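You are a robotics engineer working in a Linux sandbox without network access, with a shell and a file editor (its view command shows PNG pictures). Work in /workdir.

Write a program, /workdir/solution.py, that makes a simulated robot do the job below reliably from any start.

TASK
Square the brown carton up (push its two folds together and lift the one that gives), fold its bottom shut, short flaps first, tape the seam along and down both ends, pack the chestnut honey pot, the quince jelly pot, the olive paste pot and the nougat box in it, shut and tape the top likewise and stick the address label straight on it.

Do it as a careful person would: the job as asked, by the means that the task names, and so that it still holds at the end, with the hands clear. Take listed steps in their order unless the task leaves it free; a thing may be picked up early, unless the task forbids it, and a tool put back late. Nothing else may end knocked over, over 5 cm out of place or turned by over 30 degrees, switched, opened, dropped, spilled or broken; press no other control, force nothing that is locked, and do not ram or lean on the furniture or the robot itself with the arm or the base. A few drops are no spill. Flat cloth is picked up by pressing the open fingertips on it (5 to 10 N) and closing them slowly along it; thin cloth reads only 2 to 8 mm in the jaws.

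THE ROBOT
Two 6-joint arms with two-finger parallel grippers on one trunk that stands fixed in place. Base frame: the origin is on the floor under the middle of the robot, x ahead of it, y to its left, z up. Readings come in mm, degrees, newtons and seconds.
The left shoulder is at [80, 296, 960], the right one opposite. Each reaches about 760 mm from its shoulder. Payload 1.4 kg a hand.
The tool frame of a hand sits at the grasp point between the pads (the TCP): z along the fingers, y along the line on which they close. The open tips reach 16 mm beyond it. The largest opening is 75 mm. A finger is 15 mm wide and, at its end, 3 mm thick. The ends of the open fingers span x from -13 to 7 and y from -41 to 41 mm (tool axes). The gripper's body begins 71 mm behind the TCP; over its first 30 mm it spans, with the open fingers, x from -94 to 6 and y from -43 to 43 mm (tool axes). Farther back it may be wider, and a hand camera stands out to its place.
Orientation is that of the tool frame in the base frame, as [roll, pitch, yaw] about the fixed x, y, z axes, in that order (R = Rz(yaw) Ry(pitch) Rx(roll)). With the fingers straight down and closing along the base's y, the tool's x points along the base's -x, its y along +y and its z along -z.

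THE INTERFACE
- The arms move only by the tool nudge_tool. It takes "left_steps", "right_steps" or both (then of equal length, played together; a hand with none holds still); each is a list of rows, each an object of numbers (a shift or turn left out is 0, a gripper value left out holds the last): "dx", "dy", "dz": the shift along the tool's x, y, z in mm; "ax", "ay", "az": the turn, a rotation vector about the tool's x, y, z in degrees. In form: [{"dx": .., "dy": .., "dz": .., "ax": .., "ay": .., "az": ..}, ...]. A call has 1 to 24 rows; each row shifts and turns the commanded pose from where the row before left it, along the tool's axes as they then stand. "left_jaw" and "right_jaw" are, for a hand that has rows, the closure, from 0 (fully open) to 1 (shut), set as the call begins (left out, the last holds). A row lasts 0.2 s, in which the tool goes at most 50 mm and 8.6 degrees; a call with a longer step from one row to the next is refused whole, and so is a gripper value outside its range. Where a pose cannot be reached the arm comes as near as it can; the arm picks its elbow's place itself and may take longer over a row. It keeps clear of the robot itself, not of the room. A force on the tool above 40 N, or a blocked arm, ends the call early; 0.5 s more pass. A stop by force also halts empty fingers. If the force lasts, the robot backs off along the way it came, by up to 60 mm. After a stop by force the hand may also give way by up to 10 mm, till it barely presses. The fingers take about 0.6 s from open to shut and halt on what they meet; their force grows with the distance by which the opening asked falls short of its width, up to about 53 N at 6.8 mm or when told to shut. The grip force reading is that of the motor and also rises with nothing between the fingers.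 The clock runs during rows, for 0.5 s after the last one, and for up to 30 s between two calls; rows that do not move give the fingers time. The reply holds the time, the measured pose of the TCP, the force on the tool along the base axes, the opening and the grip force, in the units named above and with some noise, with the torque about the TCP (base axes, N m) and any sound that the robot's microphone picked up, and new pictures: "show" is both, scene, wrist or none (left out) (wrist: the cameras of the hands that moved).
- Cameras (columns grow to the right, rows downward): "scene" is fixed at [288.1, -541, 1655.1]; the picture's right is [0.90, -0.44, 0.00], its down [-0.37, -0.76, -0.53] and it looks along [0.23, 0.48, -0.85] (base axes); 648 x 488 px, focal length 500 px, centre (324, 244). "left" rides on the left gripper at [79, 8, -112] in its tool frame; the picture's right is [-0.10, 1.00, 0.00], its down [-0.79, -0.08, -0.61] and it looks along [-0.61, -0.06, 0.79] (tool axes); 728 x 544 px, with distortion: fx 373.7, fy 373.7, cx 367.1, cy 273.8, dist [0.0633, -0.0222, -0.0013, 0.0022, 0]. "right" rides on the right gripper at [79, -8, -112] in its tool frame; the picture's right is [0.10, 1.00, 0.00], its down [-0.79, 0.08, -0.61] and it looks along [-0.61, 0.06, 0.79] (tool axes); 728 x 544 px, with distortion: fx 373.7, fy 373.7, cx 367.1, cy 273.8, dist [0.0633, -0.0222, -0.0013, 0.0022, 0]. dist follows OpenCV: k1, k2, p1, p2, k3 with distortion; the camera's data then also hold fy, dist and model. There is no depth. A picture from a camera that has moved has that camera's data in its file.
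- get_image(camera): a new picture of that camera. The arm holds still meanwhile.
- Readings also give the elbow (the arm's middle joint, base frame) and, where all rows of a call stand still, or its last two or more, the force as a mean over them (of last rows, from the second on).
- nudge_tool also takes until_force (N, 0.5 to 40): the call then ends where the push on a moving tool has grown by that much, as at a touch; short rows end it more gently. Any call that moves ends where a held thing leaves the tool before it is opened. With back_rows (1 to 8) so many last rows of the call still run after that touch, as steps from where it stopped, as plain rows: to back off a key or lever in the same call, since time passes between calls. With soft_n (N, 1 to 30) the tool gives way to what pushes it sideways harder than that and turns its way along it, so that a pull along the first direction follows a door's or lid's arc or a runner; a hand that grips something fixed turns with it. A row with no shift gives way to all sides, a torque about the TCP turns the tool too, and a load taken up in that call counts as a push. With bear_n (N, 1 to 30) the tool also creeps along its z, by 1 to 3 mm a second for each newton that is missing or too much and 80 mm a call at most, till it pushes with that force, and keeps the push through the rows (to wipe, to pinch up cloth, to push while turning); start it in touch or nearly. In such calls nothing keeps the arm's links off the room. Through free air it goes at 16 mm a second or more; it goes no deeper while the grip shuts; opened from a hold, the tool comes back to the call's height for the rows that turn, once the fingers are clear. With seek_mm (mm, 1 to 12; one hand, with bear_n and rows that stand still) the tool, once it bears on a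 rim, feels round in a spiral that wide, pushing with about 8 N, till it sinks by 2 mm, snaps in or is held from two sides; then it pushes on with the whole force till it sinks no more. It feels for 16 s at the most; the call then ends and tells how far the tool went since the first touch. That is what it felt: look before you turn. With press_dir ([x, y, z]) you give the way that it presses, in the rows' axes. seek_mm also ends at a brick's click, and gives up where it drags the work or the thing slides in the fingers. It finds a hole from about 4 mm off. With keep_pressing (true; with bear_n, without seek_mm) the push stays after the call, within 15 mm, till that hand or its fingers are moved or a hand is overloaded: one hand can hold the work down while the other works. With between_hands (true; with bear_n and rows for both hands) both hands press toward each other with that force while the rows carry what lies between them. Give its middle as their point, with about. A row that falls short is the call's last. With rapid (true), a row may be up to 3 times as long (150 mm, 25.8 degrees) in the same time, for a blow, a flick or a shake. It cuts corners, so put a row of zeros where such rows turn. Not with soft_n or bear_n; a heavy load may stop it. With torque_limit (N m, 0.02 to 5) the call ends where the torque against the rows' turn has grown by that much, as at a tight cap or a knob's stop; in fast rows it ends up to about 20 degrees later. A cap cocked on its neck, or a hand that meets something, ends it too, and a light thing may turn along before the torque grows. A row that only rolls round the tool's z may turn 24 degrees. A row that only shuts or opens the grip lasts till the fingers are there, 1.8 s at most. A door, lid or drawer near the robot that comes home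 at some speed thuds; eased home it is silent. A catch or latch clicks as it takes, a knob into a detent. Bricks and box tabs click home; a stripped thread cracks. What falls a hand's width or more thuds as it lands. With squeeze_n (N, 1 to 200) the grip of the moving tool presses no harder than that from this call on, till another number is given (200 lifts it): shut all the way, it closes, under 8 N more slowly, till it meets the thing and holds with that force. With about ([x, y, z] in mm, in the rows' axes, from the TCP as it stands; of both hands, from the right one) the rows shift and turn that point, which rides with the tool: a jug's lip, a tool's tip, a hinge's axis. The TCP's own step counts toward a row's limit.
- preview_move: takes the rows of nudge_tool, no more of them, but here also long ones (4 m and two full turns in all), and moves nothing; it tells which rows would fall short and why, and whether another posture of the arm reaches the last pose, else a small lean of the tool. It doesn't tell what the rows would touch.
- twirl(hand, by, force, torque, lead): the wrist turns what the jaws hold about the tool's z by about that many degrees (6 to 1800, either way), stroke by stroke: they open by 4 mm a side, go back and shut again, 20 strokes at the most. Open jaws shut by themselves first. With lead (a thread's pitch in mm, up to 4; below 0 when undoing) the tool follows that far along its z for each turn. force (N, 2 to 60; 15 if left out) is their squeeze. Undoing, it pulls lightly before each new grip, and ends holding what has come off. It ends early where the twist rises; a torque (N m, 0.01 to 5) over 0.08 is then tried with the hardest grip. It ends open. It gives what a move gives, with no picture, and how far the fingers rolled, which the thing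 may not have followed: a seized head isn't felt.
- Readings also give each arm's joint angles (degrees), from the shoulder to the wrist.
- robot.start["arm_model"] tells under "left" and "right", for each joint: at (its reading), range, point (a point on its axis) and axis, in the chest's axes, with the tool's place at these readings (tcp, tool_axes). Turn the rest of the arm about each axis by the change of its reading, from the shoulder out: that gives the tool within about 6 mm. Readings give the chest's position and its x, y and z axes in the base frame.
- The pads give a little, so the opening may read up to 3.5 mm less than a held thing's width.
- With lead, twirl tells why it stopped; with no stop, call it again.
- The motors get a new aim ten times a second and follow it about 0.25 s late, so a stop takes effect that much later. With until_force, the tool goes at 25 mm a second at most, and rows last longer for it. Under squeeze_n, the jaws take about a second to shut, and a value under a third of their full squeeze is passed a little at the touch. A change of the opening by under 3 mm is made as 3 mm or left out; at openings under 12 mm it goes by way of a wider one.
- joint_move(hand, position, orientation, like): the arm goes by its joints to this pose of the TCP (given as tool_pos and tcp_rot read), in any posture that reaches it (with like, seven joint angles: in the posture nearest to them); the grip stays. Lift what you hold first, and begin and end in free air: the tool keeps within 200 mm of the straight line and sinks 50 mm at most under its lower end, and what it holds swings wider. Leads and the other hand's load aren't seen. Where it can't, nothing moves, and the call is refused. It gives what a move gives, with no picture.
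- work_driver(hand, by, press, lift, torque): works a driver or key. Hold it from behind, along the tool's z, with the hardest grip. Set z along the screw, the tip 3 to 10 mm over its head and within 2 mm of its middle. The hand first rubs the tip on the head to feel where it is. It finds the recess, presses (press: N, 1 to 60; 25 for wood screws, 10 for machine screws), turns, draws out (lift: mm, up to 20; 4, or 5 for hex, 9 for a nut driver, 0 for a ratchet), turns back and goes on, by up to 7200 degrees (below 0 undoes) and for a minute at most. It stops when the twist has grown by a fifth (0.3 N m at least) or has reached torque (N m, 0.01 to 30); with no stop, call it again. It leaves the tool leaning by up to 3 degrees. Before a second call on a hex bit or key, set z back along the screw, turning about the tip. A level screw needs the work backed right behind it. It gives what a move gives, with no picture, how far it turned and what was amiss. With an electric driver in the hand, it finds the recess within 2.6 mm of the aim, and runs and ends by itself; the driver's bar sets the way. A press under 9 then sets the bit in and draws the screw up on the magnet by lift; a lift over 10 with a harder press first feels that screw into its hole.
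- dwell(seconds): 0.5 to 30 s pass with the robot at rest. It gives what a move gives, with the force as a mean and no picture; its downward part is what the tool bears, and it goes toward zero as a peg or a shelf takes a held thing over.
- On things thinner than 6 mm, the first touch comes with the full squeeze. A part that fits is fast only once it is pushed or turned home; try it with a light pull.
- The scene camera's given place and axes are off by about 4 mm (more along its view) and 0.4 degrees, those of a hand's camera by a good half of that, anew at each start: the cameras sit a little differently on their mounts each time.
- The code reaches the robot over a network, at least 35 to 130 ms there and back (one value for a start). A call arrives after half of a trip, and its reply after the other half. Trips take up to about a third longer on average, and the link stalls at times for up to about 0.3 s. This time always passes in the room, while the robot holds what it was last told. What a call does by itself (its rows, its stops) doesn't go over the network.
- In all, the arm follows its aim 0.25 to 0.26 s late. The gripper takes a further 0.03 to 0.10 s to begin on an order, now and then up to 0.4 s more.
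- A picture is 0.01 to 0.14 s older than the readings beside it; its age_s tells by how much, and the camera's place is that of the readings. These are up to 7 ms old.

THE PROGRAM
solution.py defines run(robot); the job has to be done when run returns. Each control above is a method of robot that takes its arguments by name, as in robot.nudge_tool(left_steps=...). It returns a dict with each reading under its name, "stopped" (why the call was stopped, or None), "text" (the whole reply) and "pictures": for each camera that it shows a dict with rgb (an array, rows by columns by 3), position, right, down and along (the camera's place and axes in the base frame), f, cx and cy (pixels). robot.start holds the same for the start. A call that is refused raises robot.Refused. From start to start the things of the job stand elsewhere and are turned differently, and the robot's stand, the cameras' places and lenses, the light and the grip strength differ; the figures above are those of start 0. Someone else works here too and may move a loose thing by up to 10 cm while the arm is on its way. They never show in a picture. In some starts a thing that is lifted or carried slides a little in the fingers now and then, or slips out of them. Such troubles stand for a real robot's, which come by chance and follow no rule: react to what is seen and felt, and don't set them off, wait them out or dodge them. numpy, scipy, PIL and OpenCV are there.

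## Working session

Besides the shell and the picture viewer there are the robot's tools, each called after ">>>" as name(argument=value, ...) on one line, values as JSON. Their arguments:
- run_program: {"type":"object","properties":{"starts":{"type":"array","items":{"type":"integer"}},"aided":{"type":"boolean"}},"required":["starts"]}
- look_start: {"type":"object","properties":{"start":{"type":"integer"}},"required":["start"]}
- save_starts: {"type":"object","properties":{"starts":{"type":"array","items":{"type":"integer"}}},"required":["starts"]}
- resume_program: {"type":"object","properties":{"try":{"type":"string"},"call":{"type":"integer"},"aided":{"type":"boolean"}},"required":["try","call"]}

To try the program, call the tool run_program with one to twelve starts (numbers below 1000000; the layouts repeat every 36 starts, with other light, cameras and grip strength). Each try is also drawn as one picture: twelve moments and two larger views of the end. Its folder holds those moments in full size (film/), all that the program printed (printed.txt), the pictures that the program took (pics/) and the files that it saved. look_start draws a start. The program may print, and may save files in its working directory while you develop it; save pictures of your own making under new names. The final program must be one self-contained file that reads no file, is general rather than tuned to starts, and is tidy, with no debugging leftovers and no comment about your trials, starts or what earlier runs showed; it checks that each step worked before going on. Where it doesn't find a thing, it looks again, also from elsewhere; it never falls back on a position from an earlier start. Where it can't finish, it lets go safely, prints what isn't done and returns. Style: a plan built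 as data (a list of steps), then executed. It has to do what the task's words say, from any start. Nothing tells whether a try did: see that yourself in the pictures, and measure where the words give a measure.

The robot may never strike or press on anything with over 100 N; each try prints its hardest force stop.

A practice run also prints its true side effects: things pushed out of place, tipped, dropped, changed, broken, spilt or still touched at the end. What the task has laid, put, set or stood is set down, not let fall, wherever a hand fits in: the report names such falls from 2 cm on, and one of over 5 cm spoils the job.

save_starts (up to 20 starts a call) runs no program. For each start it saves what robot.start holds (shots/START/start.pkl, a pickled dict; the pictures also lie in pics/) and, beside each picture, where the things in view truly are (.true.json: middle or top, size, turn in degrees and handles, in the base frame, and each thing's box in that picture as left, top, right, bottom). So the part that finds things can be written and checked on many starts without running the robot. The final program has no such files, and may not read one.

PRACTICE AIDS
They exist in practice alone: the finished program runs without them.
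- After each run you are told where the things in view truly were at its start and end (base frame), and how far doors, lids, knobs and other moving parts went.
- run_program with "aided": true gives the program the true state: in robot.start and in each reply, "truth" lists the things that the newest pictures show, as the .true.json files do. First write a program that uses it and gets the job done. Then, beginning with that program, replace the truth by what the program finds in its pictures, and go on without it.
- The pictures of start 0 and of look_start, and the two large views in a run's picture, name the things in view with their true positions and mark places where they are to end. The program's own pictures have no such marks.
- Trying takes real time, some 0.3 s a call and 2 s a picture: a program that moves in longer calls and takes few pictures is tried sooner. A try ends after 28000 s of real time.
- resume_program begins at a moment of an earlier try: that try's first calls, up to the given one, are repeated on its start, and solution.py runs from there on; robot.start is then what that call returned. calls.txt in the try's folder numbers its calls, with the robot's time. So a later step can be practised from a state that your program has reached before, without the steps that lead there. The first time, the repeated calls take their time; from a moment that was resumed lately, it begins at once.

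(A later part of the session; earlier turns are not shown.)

View /workdir/v/a.png

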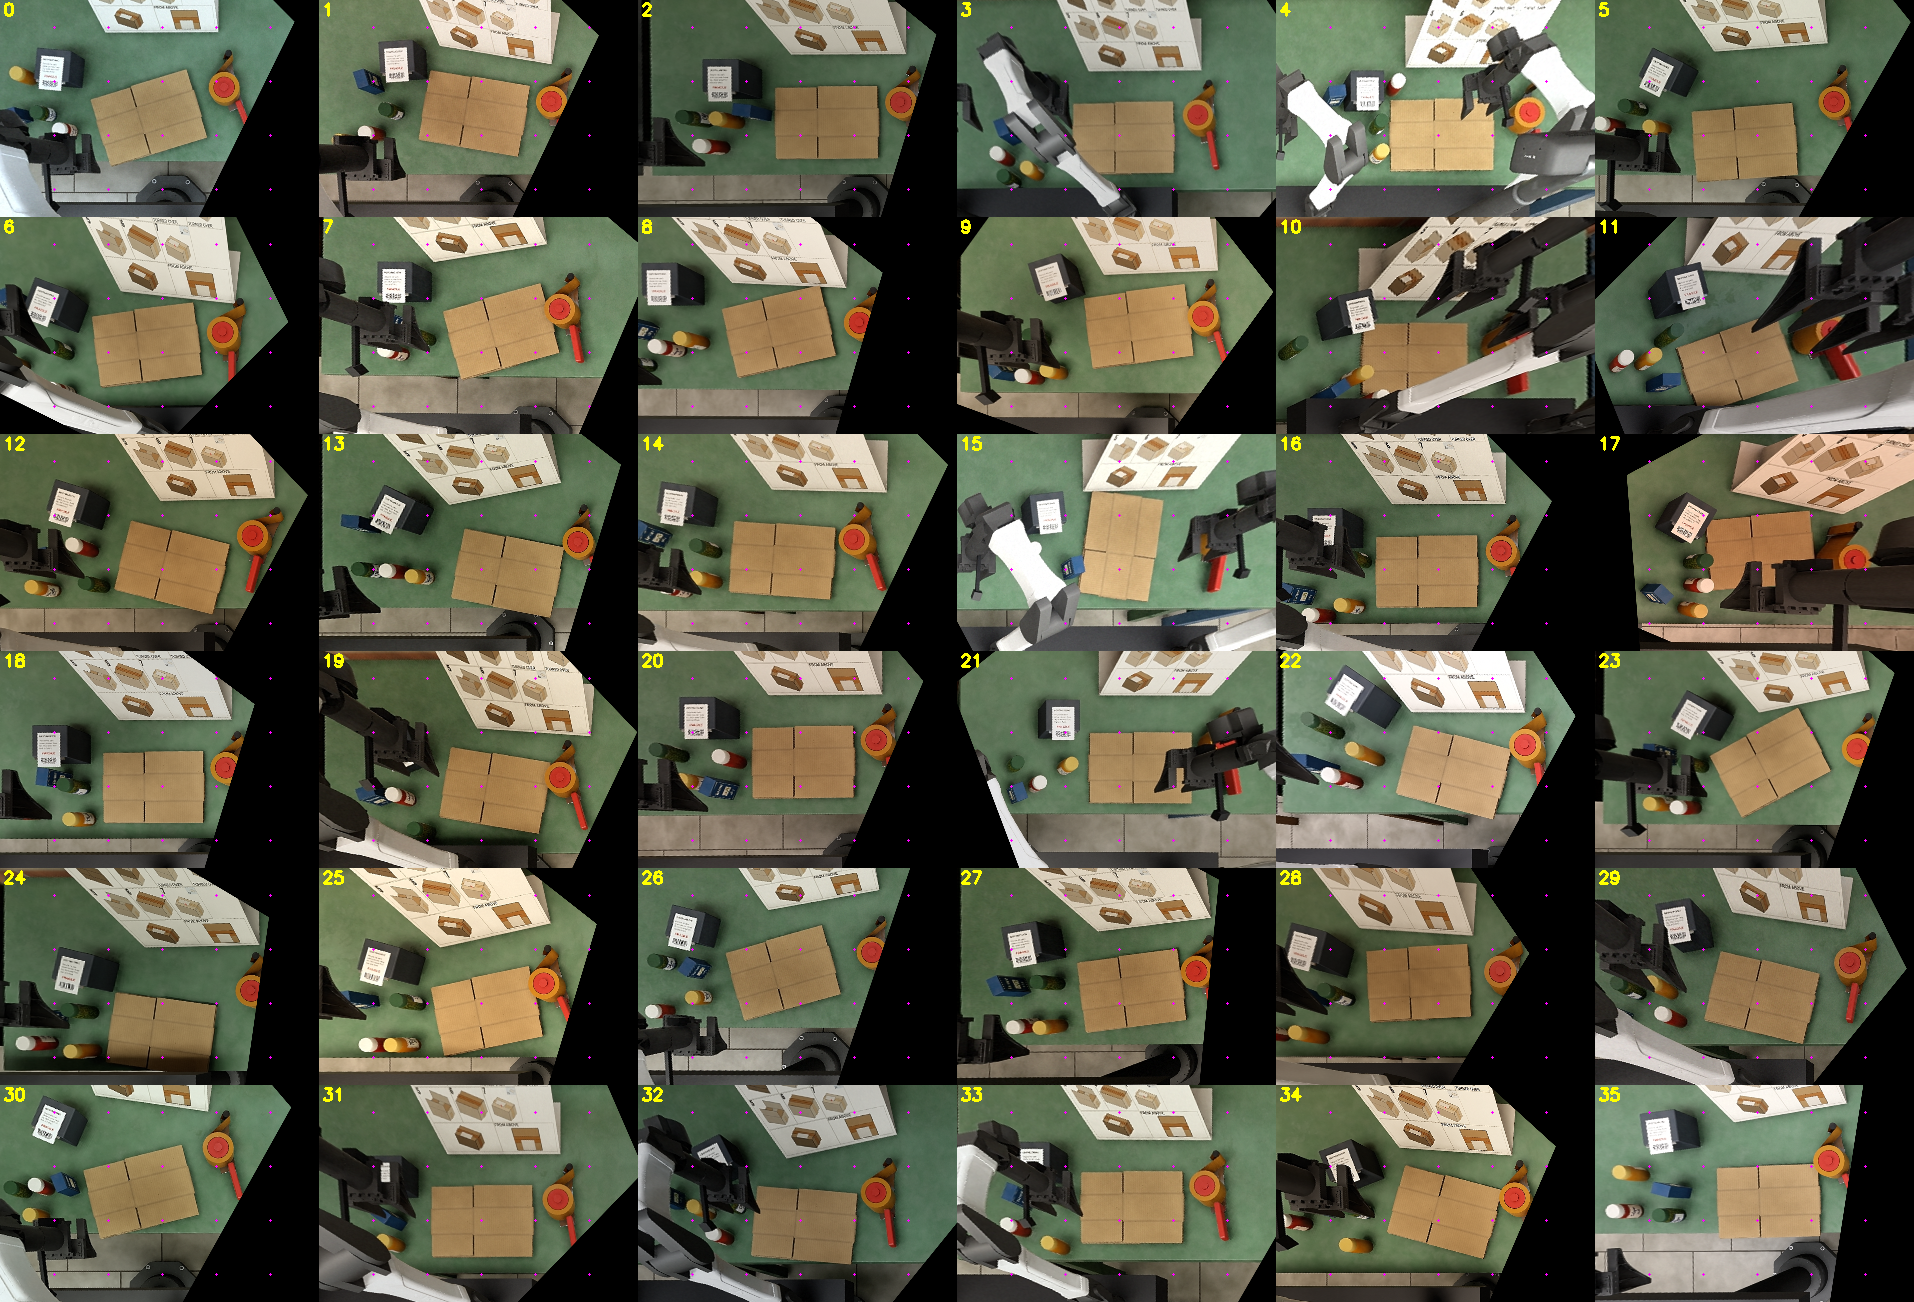

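```bash
cd /workdir; wc -l src/*.py dev/*.py; cat src/a_geom.py
```

```text
   241 src/a_geom.py
   207 src/b_vision.py
   334 src/c_rig.py
   105 src/d_carton.py
    60 src/e_job.py
     4 dev/build.py
    17 dev/cal1.py
    38 dev/cal2.py
    20 dev/cal3.py
    20 dev/cal4.py
    13 dev/cal5.py
    18 dev/cal6.py
    29 dev/cam.py
    17 dev/crop.py
    35 dev/dry.py
    73 dev/dv.py
    75 dev/fit.py
    11 dev/hand.py
    42 dev/kin.py
    31 dev/layouts.py
   107 dev/lib.py
   947 dev/main.py
    14 dev/montage.py
    11 dev/t1.py
    14 dev/t10.py
    15 dev/t11.py
    15 dev/t12.py
    13 dev/t13.py
    10 dev/t14.py
    13 dev/t2.py
    14 dev/t3.py
    26 dev/t4.py
     9 dev/t5.py
    19 dev/t6.py
    20 dev/t7.py
    26 dev/t8.py
    10 dev/t9.py
    41 dev/x1.py
  2714 total
"""Square up, shut, tape, pack and label a carton with two arms. Lengths in mm, angles in degrees."""
import cv2
import numpy as np
from scipy.ndimage import map_coordinates
from scipy.optimize import least_squares
from scipy.spatial.transform import Rotation

LEFT, RIGHT = 'left', 'right'
HANDS = (LEFT, RIGHT)
SIDE = {LEFT: -1.0, RIGHT: 1.0}
X, Y, Z = np.eye(3)
DOWN = np.diag([-1.0, 1.0, -1.0])
TABLE = 720.0


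class Trouble(Exception):
    """A step could not be done."""


# ---------------------------------------------------------------- geometry

def vec(*values):
    return np.array(values, float)


def norm(v):
    return np.linalg.norm(v, axis=-1)


def unit(v):
    return np.asarray(v, float) / norm(v)[..., None]


def sin(angle):
    return np.sin(np.radians(angle))


def cos(angle):
    return np.cos(np.radians(angle))


def atan2(y, x):
    return np.degrees(np.arctan2(y, x))


def wrap(angle, period=360.0):
    return (angle + period / 2) % period - period / 2


def turn(rotvec):
    return Rotation.from_rotvec(np.array(rotvec, float), degrees=True).as_matrix()


def turn_of(matrix):
    return Rotation.from_matrix(matrix).as_rotvec(degrees=True)


def spin(axis, angle):
    """Rotation(s) about the x, y or z axis (0, 1, 2)."""
    i, j = (axis + 1) % 3, (axis + 2) % 3
    matrix = np.zeros(np.shape(angle) + (3, 3))
    matrix[..., axis, axis] = 1
    matrix[..., i, i] = matrix[..., j, j] = cos(angle)
    matrix[..., j, i] = sin(angle)
    matrix[..., i, j] = -sin(angle)
    return matrix


def axes(z, x=None, y=None):
    """The rotation with this z axis, and its x (or y) axis as near as can be to the given one."""
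    z = unit(z)
    y = unit(np.cross(z, x)) if y is None else unit(np.cross(z, np.cross(y, z)))
    return np.stack([np.cross(y, z), y, z], -1)


def pose(position=(0, 0, 0), rotation=np.eye(3)):
    position = np.asarray(position, float)
    matrix = np.zeros(np.broadcast_shapes(position.shape[:-1], rotation.shape[:-2]) + (4, 4))
    matrix[..., :3, :3], matrix[..., :3, 3], matrix[..., 3, 3] = rotation, position, 1
    return matrix


def inverse(frame):
    return np.linalg.inv(frame)


def place(frame, points):
    """Points of a frame in the coordinates that the frame is given in."""
    return np.asarray(points, float) @ frame[:3, :3].T + frame[:3, 3]


def shifted(frame, by):
    return pose(by) @ frame


def turned(frame, rotvec, about):
    return pose(about) @ pose(rotation=turn(rotvec)) @ pose(-np.asarray(about, float)) @ frame


def flat_pose(x, y, yaw, z=TABLE):
    return pose((x, y, z), spin(2, yaw))


def yaw_of(direction):
    return atan2(direction[1], direction[0])


def nudged(frame, change):
    """A frame shifted by change[:3] and turned on the spot by change[3:]."""
    return pose(frame[:3, 3] + change[:3], turn(change[3:]) @ frame[:3, :3])


def change_between(a, b):
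    return np.r_[b[:3, 3] - a[:3, 3], turn_of(b[:3, :3] @ a[:3, :3].T)]


def between(a, b, step=12.0, twist=4.0):
    """Poses along the straight way from a (left out) to b."""
    change = change_between(a, b)
    count = max(1, int(np.ceil(max(norm(change[:3]) / step, norm(change[3:]) / twist) - 1e-6)))
    return [nudged(a, change * k / count) for k in range(1, count + 1)]


CORNERS = np.array([[a, b, c] for a in (-1, 1) for b in (-1, 1) for c in (-1, 1)], float)
EDGES = np.array([(i, j) for i in range(8) for j in range(i) if i ^ j in (1, 2, 4)])


class Box:
    """A block, given by the frame at its middle and its size."""

    def __init__(self, frame, size):
        self.frame, self.half = frame, np.asarray(size, float) / 2

    def moved(self, frame):
        return Box(frame @ self.frame, 2 * self.half)

    def corners(self):
        return place(self.frame, CORNERS * self.half)

    def distance(self, points):
        out = np.abs((points - self.frame[:3, 3]) @ self.frame[:3, :3]) - self.half
        return norm(np.maximum(out, 0)) + np.minimum(out.max(-1), 0)


def block(x, y, z, frame=np.eye(4)):
    """The block that spans these ranges in a frame."""
    spans = np.array([x, y, z], float)
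    return Box(frame @ pose(spans.mean(1)), np.abs(spans[:, 1] - spans[:, 0]))


# ---------------------------------------------------------------- the arms

LIMITS = np.array([[-148, 173], [-88, 118], [2, 175], [-88, 88], [2, 178], [-118, 118]], float)
UPPER_ARM, FOREARM, WRIST_DROP = 264.0, vec(245, 0, 60), 74.0
WRIST_TO_TOOL = vec(44, 0, 166.4)
TIP = vec(-1, 0, 15)
TRUNK = [block((-80, 160), (-432, 432), (818, 873)), block((-90, 0), (-45, 45), (0, 1700))]


def shoulder_axis(hand):
    return vec(60, -300 * SIDE[hand], 960)


def chain(hand, q):
    """Tool frame, and the places along the arm from the shoulder to the wrist's motor."""
    q, side = np.asarray(q, float), SIDE[hand]
    base = spin(2, side * q[..., 0])
    shoulder = shoulder_axis(hand) + base @ (20 * X)
    elbow = shoulder + base @ spin(1, q[..., 1]) @ (UPPER_ARM * Z)
    forearm = base @ spin(1, q[..., 1] + q[..., 2] - 90)
    knee, joint = elbow + forearm @ (FOREARM * Z), elbow + forearm @ FOREARM
    wrist = base @ spin(1, q[..., 1] + q[..., 2] + q[..., 3] - 180)
    middle = joint - wrist @ (WRIST_DROP * Z)
    tool = wrist @ spin(0, side * (90 - q[..., 4])) @ DOWN @ spin(2, side * q[..., 5])
    motor = middle + wrist @ (58 * X)
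    return pose(middle + tool @ WRIST_TO_TOOL, tool), (shoulder, elbow, knee, joint, middle, motor)


def forward(hand, q):
    return chain(hand, q)[0]


def solve(hand, frame):
    """Joint angles for tool frame(s), and the least room in degrees that a joint has left."""
    side, tool = SIDE[hand], frame[..., :3, :3]
    middle = frame[..., :3, 3] - tool @ WRIST_TO_TOOL - shoulder_axis(hand)
    heading = atan2(middle[..., 1], middle[..., 0])
    local = spin(2, -heading) @ tool
    lean = -np.degrees(np.arcsin(np.clip(local[..., 1, 2], -1, 1)))
    pitch = wrap(atan2(local[..., 0, 2], local[..., 2, 2]) - 135) + 135
    rest = DOWN @ spin(0, lean) @ spin(1, 180 - pitch) @ local
    ahead = norm(middle[..., :2]) - 20 - WRIST_DROP * sin(pitch)
    up = middle[..., 2] - WRIST_DROP * cos(pitch)
    span, fore = np.hypot(ahead, up), norm(FOREARM)
    bend = (span ** 2 - UPPER_ARM ** 2 - fore ** 2) / (2 * UPPER_ARM * fore)
    elbow = np.degrees(np.arccos(np.clip(bend, -1, 1)))
    upper = atan2(ahead, up) - atan2(fore * sin(elbow), UPPER_ARM + fore * cos(elbow))
    elbow = elbow + atan2(FOREARM[2], FOREARM[0])
    q = np.stack([side * heading, upper, elbow, pitch - upper - elbow, 90 + side * lean,
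                  side * atan2(rest[..., 1, 0], rest[..., 0, 0])], -1)
    room = np.minimum(q - LIMITS[:, 0], LIMITS[:, 1] - q).min(-1)
    return q, np.minimum(room, (0.975 - bend) * 200)


def sag(q):
    """How far play and give let the links hang below what the motors read."""
    forearm, wrist = q[..., 1] + q[..., 2] - 90, q[..., 1:4].sum(-1) - 180
    fourth = -sin(wrist) * (1.03 + 0.6 * sin(q[..., 4]))
    third = fourth + 5.04 * cos(forearm) + 1.5 * sin(forearm)
    torques = np.stack([0 * third, third + 8.29 * sin(q[..., 1]), third, fourth, 0.6 * cos(wrist) * cos(q[..., 4]),
                        0 * third], -1)
    return torques * vec(0, .04, .04, .15, .42, 0) + np.tanh(torques / vec(1, 1, 1, .3, .3, 1)) * vec(0, .27, .1, .18, .15, 0)


def by_tip(point, rotation, tip=TIP):
    """The tool frame that has the fingertips, or another of its points, at this place."""
    return pose(point - rotation @ tip, rotation)


def finger_balls(width):
    """Balls (x, y, z, radius) in the tool frame that cover the fingers."""
    shape = [(-2, 1, 11, 5), (-4, 2, 0, 7), (-7, 4, -15, 9), (-9, 7, -33, 12), (-27, 5, -33, 9),
             (-10, 12, -55, 14), (-35, 12, -54, 14), (-60, 12, -58, 12), (-81, 12, -63, 11)]
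    return np.array([(x, s * (y + width / 2), z, r) for x, y, z, r in shape for s in (-1, 1)])


def body_balls(hand):
    y = -8 * SIDE[hand]
    return np.array([(x, side, -83, 13) for x in (-82, -57, -31, -6) for side in (-32, 0, 32)]
                    + [(-44, 0, z, 30) for z in (-112, -138, -166)] + [(-80, 0, -105, 16), (88, y, -121, 17)]
                    + [(x, y, -126, 8) for x in (0, 18, 36, 54, 70)])


def arm_balls(hand, q, on_tool):
    """Middles (..., n, 3) and radii of balls over the arm's links and over what rides on the tool."""
    tool, (shoulder, elbow, knee, joint, middle, motor) = chain(hand, q)
    links = ([shoulder + (elbow - shoulder) * k for k in (0.5, 0.75, 1)]
             + [knee + (joint - knee) * k for k in (0.15, 0.4, 0.6, 0.8, 1)] + [(joint + middle) / 2, motor])
    riding = on_tool[:, :3] @ np.swapaxes(tool[..., :3, :3], -1, -2) + tool[..., None, :3, 3]
    radii = np.r_[[38, 38, 48, 44, 36, 36, 36, 40, 34, 33], on_tool[:, 3]]
    return np.concatenate([np.stack(links, -2), riding], -2), radii
```

```bash
cd /workdir; cat src/c_rig.py
```

```text
# ---------------------------------------------------------------- the robot

ARM_SPREAD = vec(.7, .7, .7, 2, 2, 2.5, 8, 5, 4, .3, .3, 2.5, 2, 3.5, .25, .25, .25)
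SCENE_SPREAD = vec(3, 3, 4, .3, .3, .3)


class Arm:
    """What is known of one arm. Its errors: joint zeros, shift and tilt of its base, shift and turn of its camera."""

    def __init__(self, hand, start):
        self.hand, self.load = hand, np.zeros((0, 4))
        self.note(start)
        self.aim = self.read
        self.given_mount = inverse(self.read) @ camera_frame(start['pictures'][hand])
        self.calibrate(np.zeros(len(ARM_SPREAD)))

    def unpack(self, errors):
        shoulder = shoulder_axis(self.hand)
        base = pose(shoulder + errors[6:9], turn([errors[9], errors[10] - 0.85, 0])) @ pose(-shoulder)
        return errors[:6], base, nudged(self.given_mount, errors[11:])

    def calibrate(self, errors):
        self.errors = errors
        self.offset, self.base, self.mount = self.unpack(errors)

    def note(self, reply):
        rotation = Rotation.from_euler('xyz', reply[self.hand + '_tcp_rot'], degrees=True).as_matrix()
        self.read = pose(reply[self.hand + '_tool_pos'], rotation)
        self.width, self.force = reply[self.hand + '_width'], np.array(reply[self.hand + '_wrist_force'])

    def angles(self, read):
        """True joint angles at a tool frame as the robot reads it."""
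        q = solve(self.hand, read)[0] + self.offset
        return q + sag(q)

    def reading(self, q):
        return forward(self.hand, q - sag(q - sag(q)) - self.offset)

    def forward(self, q):
        return self.base @ forward(self.hand, q)

    def camera(self, q_read, errors):
        offset, base, mount = self.unpack(errors)
        return base @ forward(self.hand, q_read + offset + sag(q_read + offset)) @ mount

    @property
    def q(self):
        return self.angles(self.read)

    @property
    def q_goal(self):
        return self.angles(self.aim)

    @property
    def tool(self):
        return self.forward(self.q)

    @property
    def goal(self):
        return self.forward(self.q_goal)

    @property
    def lag(self):
        return self.goal[:3, 3] - self.tool[:3, 3]

    def balls(self, q=None, width=None, fingers=True):
        riding = [body_balls(self.hand), self.load] + [finger_balls(self.width if width is None else width)] * fingers
        middles, radii = arm_balls(self.hand, self.q if q is None else q, np.vstack(riding))
        return place(self.base, middles), radii

    def reach(self, frames):
        """True joint angles for tool frames, and the room that the joints have left."""
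        q, room = solve(self.hand, inverse(self.base) @ frames)
        return q, np.minimum(room, np.minimum(q - self.offset - LIMITS[:, 0], LIMITS[:, 1] - q + self.offset).min(-1))


def row_between(a, b):
    step = inverse(a) @ b
    numbers = np.r_[step[:3, 3], turn_of(step[:3, :3])]
    return {key: round(float(n), 4) for key, n in zip(('dx', 'dy', 'dz', 'ax', 'ay', 'az'), numbers)}


class Rig:
    """Moves the arms, takes pictures and keeps the blocks that stand for the things around."""

    def __init__(self, robot):
        self.robot, self.random = robot, np.random.default_rng(0)
        self.arms = {hand: Arm(hand, robot.start) for hand in HANDS}
        self.casts = {name: colour_cast(picture['rgb']) for name, picture in robot.start['pictures'].items()}
        self.scene_error = np.zeros(6)
        self.things = {}

    def __getitem__(self, hand):
        return self.arms[hand]

    # ---- seeing

    def picture(self, camera):
        view = View(camera, self.robot.get_image(camera=camera)['pictures'][camera], self.casts[camera])
        if camera in HANDS:
            arm = self[camera]
            view.q = solve(camera, view.read @ inverse(arm.given_mount))[0]
            view.hidden |= view.outline(own_hand_parts(arm.width), arm.mount, grow=8)
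        view.frame = self.camera_pose(view)
        for hand in HANDS:
            if hand != camera:
                view.hide_balls(*self[hand].balls())
        view.hidden |= view.outline([box.corners() for box in TRUNK[:1]], grow=2) * (view.frame[0, 3] < 400)
        return view

    def camera_pose(self, view, errors=None):
        """A camera's true frame, given the errors of the left arm, the right arm and the scene camera."""
        errors = np.r_[self[LEFT].errors, self[RIGHT].errors, self.scene_error] if errors is None else errors
        if view.q is None:
            return nudged(view.read, errors[-6:])
        return self[view.camera].camera(view.q, errors[:-6].reshape(2, -1)[HANDS.index(view.camera)])

    # ---- keeping clear

    def clearance(self, hand, q, skip=(), width=None, fingers=True, other=None):
        """Least distance from an arm at q (..., 6) to the things, the table, the trunk and the other arm."""
        middles, radii = self[hand].balls(q, width, fingers)
        gap = np.full(middles.shape[:-1], np.inf) if 'table' in skip else middles[..., 2] - TABLE
        for name, boxes in [('trunk', TRUNK), *self.things.items()]:
            if name not in skip:
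                for box in boxes:
                    gap = np.minimum(gap, box.distance(middles))
        if 'other' not in skip:
            theirs, their_radii = self[LEFT if hand == RIGHT else RIGHT].balls(other)
            square = ((middles ** 2).sum(-1)[..., None] + (theirs ** 2).sum(-1)[..., None, :]
                      - 2 * middles @ np.swapaxes(theirs, -1, -2))
            gap = np.minimum(gap, (np.sqrt(np.maximum(square, 0)) - their_radii).min(-1) - 8)
        own = norm(middles[..., 10:, None, :] - middles[..., None, :3, :]) - radii[:3]
        base = norm(middles[..., 10:, :] - shoulder_axis(hand) + 20 * Z) - 70
        gap[..., 10:] = np.minimum(gap[..., 10:], np.minimum(own.min(-1), base))
        return (gap - radii).min(-1)

    def choose(self, hand, ways, cost, skip=(), width=None, fingers=True, margin=15.0, other=None):
        """Of many ways (n, k, 4, 4) to do a thing, the cheapest that the hand can follow in the clear: its index."""
        q, room = self[hand].reach(ways)
        room = room.min(1)
        cost = cost + 3 * np.maximum(14 - room, 0) + 0.5 * np.maximum(np.abs(q[..., 4] - 90).max(1) - 50, 0)
        order = np.argsort(cost)
        order = order[(room[order] > 3) & (np.abs(np.diff(q[order], axis=1)).max((1, 2), initial=0) < 100)][:1500]
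        best, least = None, np.inf
        for part in np.array_split(order, len(order) // 30 + 1):
            if not len(part) or cost[part[0]] > least:
                break
            gap = self.clearance(hand, q[part], skip, width, fingers, other).min(1)
            total = np.where(gap < 0, np.inf, cost[part] + 3 * np.maximum(margin - gap, 0))
            if total.min() < least:
                best, least = part[total.argmin()], total.min()
                self.chosen = vec(room[best], gap[total.argmin()], least)
        if best is None:
            raise Trouble(f'the {hand} hand has no room at {ways[0, 0, :3, 3].round()}')
        return best

    def joint_line(self, hand, a, b, step, twist):
        """Joint angles along the line from a (left out) to b, so close that each is one row's way."""
        frames = forward(hand, np.linspace(a, b, 9))
        shift = norm(np.diff(frames[:, :3, 3], axis=0)).max()
        angle = norm(turn_of(np.swapaxes(frames[:-1, :3, :3], 1, 2) @ frames[1:, :3, :3])).max()
        return np.linspace(a, b, max(1, int(np.ceil(8 * max(shift / step, angle / twist)))) + 1)[1:]

    def route(self, hand, goal, margin=22.0, skip=(), tries=250):
        """Joint angles of waypoints on a clear way to the goal; None if no way is found."""
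        arm = self[hand]
        ends = np.array([arm.q_goal, goal])
        tight = np.minimum(self.clearance(hand, ends, skip) - 2, margin)

        def clear(a, b):
            line = self.joint_line(hand, a, b, 15, 5)
            away = np.abs(line[:, None] - ends).max(-1)
            need = np.minimum(margin, (tight + np.maximum(away - 2, 0) * 0.8).min(-1))
            return (self.clearance(hand, line, skip) >= need).all()

        def shortcut(points):
            kept = [0]
            while kept[-1] < len(points) - 1:
                kept.append(next(k for k in range(len(points) - 1, kept[-1], -1)
                                 if k == kept[-1] + 1 or clear(points[kept[-1]], points[k])))
            return [points[k] for k in kept[1:]]
        if clear(*ends):
            return [goal]
        trees = [[[end]] for end in ends]
        for attempt in range(tries):
            side = attempt % 2
            branch = trees[side][self.random.integers(len(trees[side])) if attempt > 7 else 0]
            tool = arm.forward(branch[-1])
            back = self.random.uniform(20, 130) * unit(Z * self.random.uniform(0, 2) - tool[:3, 2]
                                                       + self.random.normal(0, 0.6, 3) * (attempt > 1))
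            point, room = arm.reach(shifted(tool, back))
            if room < 2 or attempt % 6 > 3:
                point = branch[-1] + self.random.uniform(0, 0.5) * (HOME - branch[-1]) + self.random.normal(0, 9, 6)
                point = np.clip(point, LIMITS[:, 0] + 8, LIMITS[:, 1] - 8)
            if clear(branch[-1], point):
                trees[side].append(branch + [point])
                for far in sorted(trees[1 - side], key=lambda b: norm(b[-1] - point))[:3]:
                    if clear(point, far[-1]):
                        halves = (trees[0][-1], far) if side == 0 else (far, trees[1][-1])
                        return shortcut(halves[0] + halves[1][::-1])
        return None

    # ---- moving

    def play(self, rows, jaws=None, hold=0, **options):
        """Runs the arms through true joint angles, a row each. Returns why they stopped, or None."""
        count = max(len(line) for line in rows.values()) + hold
        aims = {}
        for hand, line in rows.items():
            frames = [self[hand].aim] + [self[hand].reading(q) for q in line]
            aims[hand] = frames + frames[-1:] * (count + 1 - len(frames))
        for first in range(0, count, 24):
            arguments = dict(options)
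            for hand, frames in aims.items():
                part = frames[first:first + 25]
                arguments[hand + '_steps'] = [row_between(a, b) for a, b in zip(part, part[1:])]
                if jaws and hand in jaws:
                    arguments[hand + '_jaw'] = float(np.clip(1 - jaws[hand] / 75, 0, 1))
            reply = self.robot.nudge_tool(**arguments)
            for arm in self.arms.values():
                arm.note(reply)
            self.reply = reply
            for hand, frames in aims.items():
                self[hand].aim = self[hand].read if reply['stopped'] else frames[min(first + 24, count)]
            if reply['stopped']:
                return reply['stopped']
        return None

    def move(self, ways, step=20.0, twist=6.0, **options):
        """Moves hands in straight lines through tool frames, side by side; each hand has as many."""
        ways = {hand: [self[hand].goal] + list(np.reshape(way, (-1, 4, 4))) for hand, way in ways.items()}
        frames = {hand: [] for hand in ways}
        for k in range(1, len(next(iter(ways.values())))):
            count = max(len(between(way[k - 1], way[k], step, twist)) for way in ways.values())
            for hand, way in ways.items():
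                change = change_between(way[k - 1], way[k])
                frames[hand] += [nudged(way[k - 1], change * n / count) for n in range(1, count + 1)]
        rows = {}
        for hand in ways:
            rows[hand], room = self[hand].reach(np.array(frames[hand]))
            if room.min() < 0:
                raise Trouble(f'the {hand} hand does not reach {frames[hand][room.argmin()][:3, 3].round()}')
        return self.play(rows, **options)

    def shift(self, hand, by, **options):
        return self.move({hand: shifted(self[hand].goal, by)}, **options)

    def grip(self, hand, width, hold=3, **options):
        return self.play({hand: []}, jaws={hand: width}, hold=hold, **options)

    def travel(self, hand, target, step=36.0, twist=8.0, margin=22.0, skip=(), **options):
        """Takes a hand to a tool frame or to joint angles, around what is in the way."""
        arm = self[hand]
        goal, room = (target, 0) if np.ndim(target) == 1 else arm.reach(target)
        if room < 0:
            raise Trouble(f'the {hand} hand does not reach {target[:3, 3].round()}')
        for _ in range(3):
            points = self.route(hand, goal, margin, skip) or self.route(hand, goal, margin / 3, skip, 500)
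            if points is None:
                raise Trouble(f'no clear way for the {hand} hand')
            points = [arm.q_goal] + points
            line = np.vstack([self.joint_line(hand, a, b, step, twist) for a, b in zip(points, points[1:])])
            if not self.play({hand: line}, **options):
                return
        raise Trouble(f'the {hand} hand is held up on its way')

    def settle(self, targets, within=1.5):
        """Takes out what is left between where the hands are and where they should be."""
        for _ in range(2):
            errors = {hand: change_between(self[hand].tool, target) for hand, target in targets.items()}
            if all(norm(e[:3]) < within and norm(e[3:]) < within / 2 for e in errors.values()):
                break
            limit = vec(8, 8, 8, 2.5, 2.5, 2.5)
            self.move({hand: nudged(self[hand].goal, np.clip(0.8 * e, -limit, limit)) for hand, e in errors.items()})

    def touch(self, ways, farthest, step=2.5):
        """Moves hands on along directions, in steps, until they no longer follow. Tells which ones touched."""
        went, touched = {hand: [self[hand].tool[:3, 3] @ way] for hand, way in ways.items()}, []
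        for _ in range(int(farthest / step) + 1):
            going = [hand for hand in ways if hand not in touched]
            if going and self.move({hand: shifted(self[hand].goal, ways[hand] * step) for hand in going}):
                return list(ways)
            for hand in going:
                went[hand].append(self[hand].tool[:3, 3] @ ways[hand])
                if len(went[hand]) > 2 and went[hand][-1] - went[hand][-3] < 0.7 * step and self[hand].lag @ ways[hand] > 5:
                    touched.append(hand)
        return touched

    def look(self, hand, target, direction=-Z, distance=350.0, roll=None, pixel=(367, 150), margin=30.0, firm=1.0):
        """A picture of the target from a clear place, as near as can be to the given line of sight."""
        arm, count = self[hand], 2500
        sight = unit(unit(direction) + self.random.normal(0, 1, (count, 3)) * self.random.uniform(0, 0.5, (count, 1)))
        far = distance * self.random.uniform(0.8, 1.3, count)
        own_sight = arm.mount[:3, :3] @ vec((pixel[0] - 367) / 374, (pixel[1] - 274) / 374, 1)
        rotation = axes(sight, self.random.normal(0, 1, (count, 3))) @ axes(own_sight, X).T
        q, room = arm.reach(pose(target - sight * far[:, None] - rotation @ arm.mount[:3, 3], rotation))
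        cost = firm * np.degrees(np.arccos(np.clip(sight @ unit(direction), -1, 1))) + 40 * np.abs(np.log(far / distance))
        cost += 0.04 * np.abs(q - arm.q).sum(1) if roll is None else 0.3 * np.abs(q[:, 5] - roll)
        order = [k for k in np.argsort(cost) if room[k] > 6 and 25 < q[k, 4] < 155][:150]
        free = [k for k, gap in zip(order, self.clearance(hand, q[order])) if gap > margin] if order else []
        for k in free[:4]:
            if self.route(hand, q[k], tries=60) is not None:
                self.travel(hand, q[k], hold=2)
                return self.picture(hand)
        return None

    def tour(self, hand, target, count):
        """Pictures of the target from postures that differ as much as can be."""
        arm, views = self[hand], []
        q = self.random.uniform([-60, -30, 20, -70, 35, -110], [100, 90, 165, 80, 145, 110], (120000, 6))
        camera = arm.forward(q) @ arm.mount
        seen = np.einsum('nij,ni->nj', camera[:, :3, :3], target - camera[:, :3, 3])
        across, down = (seen[:, :2] / np.maximum(seen[:, 2:], 1)).T
        steep = camera[:, 2, 3] - target[2] > 0.6 * norm(seen)
        q = q[steep & (seen[:, 2] > 220) & (norm(seen) < 520) & (np.abs(across) < 0.3) & (np.abs(down + 0.27) < 0.15)]
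        q = q[self.clearance(hand, q) > 28]
        picked = list(q[:1])
        while 0 < len(picked) < min(count, len(q)):
            picked.append(q[norm((q[:, None] - picked) * vec(1, 1.3, 1.3, 1, .8, .5)).min(1).argmax()])
        while picked:
            goal = picked.pop(int(norm(picked - arm.q).argmin()))
            if self.route(hand, goal, tries=60) is not None:
                self.travel(hand, goal, hold=2)
                views.append(self.picture(hand))
        return views

    def park(self, hand, **options):
        self.travel(hand, HOME, **options)


HOME = vec(-25, -15, 110, 72, 90, 0)
```

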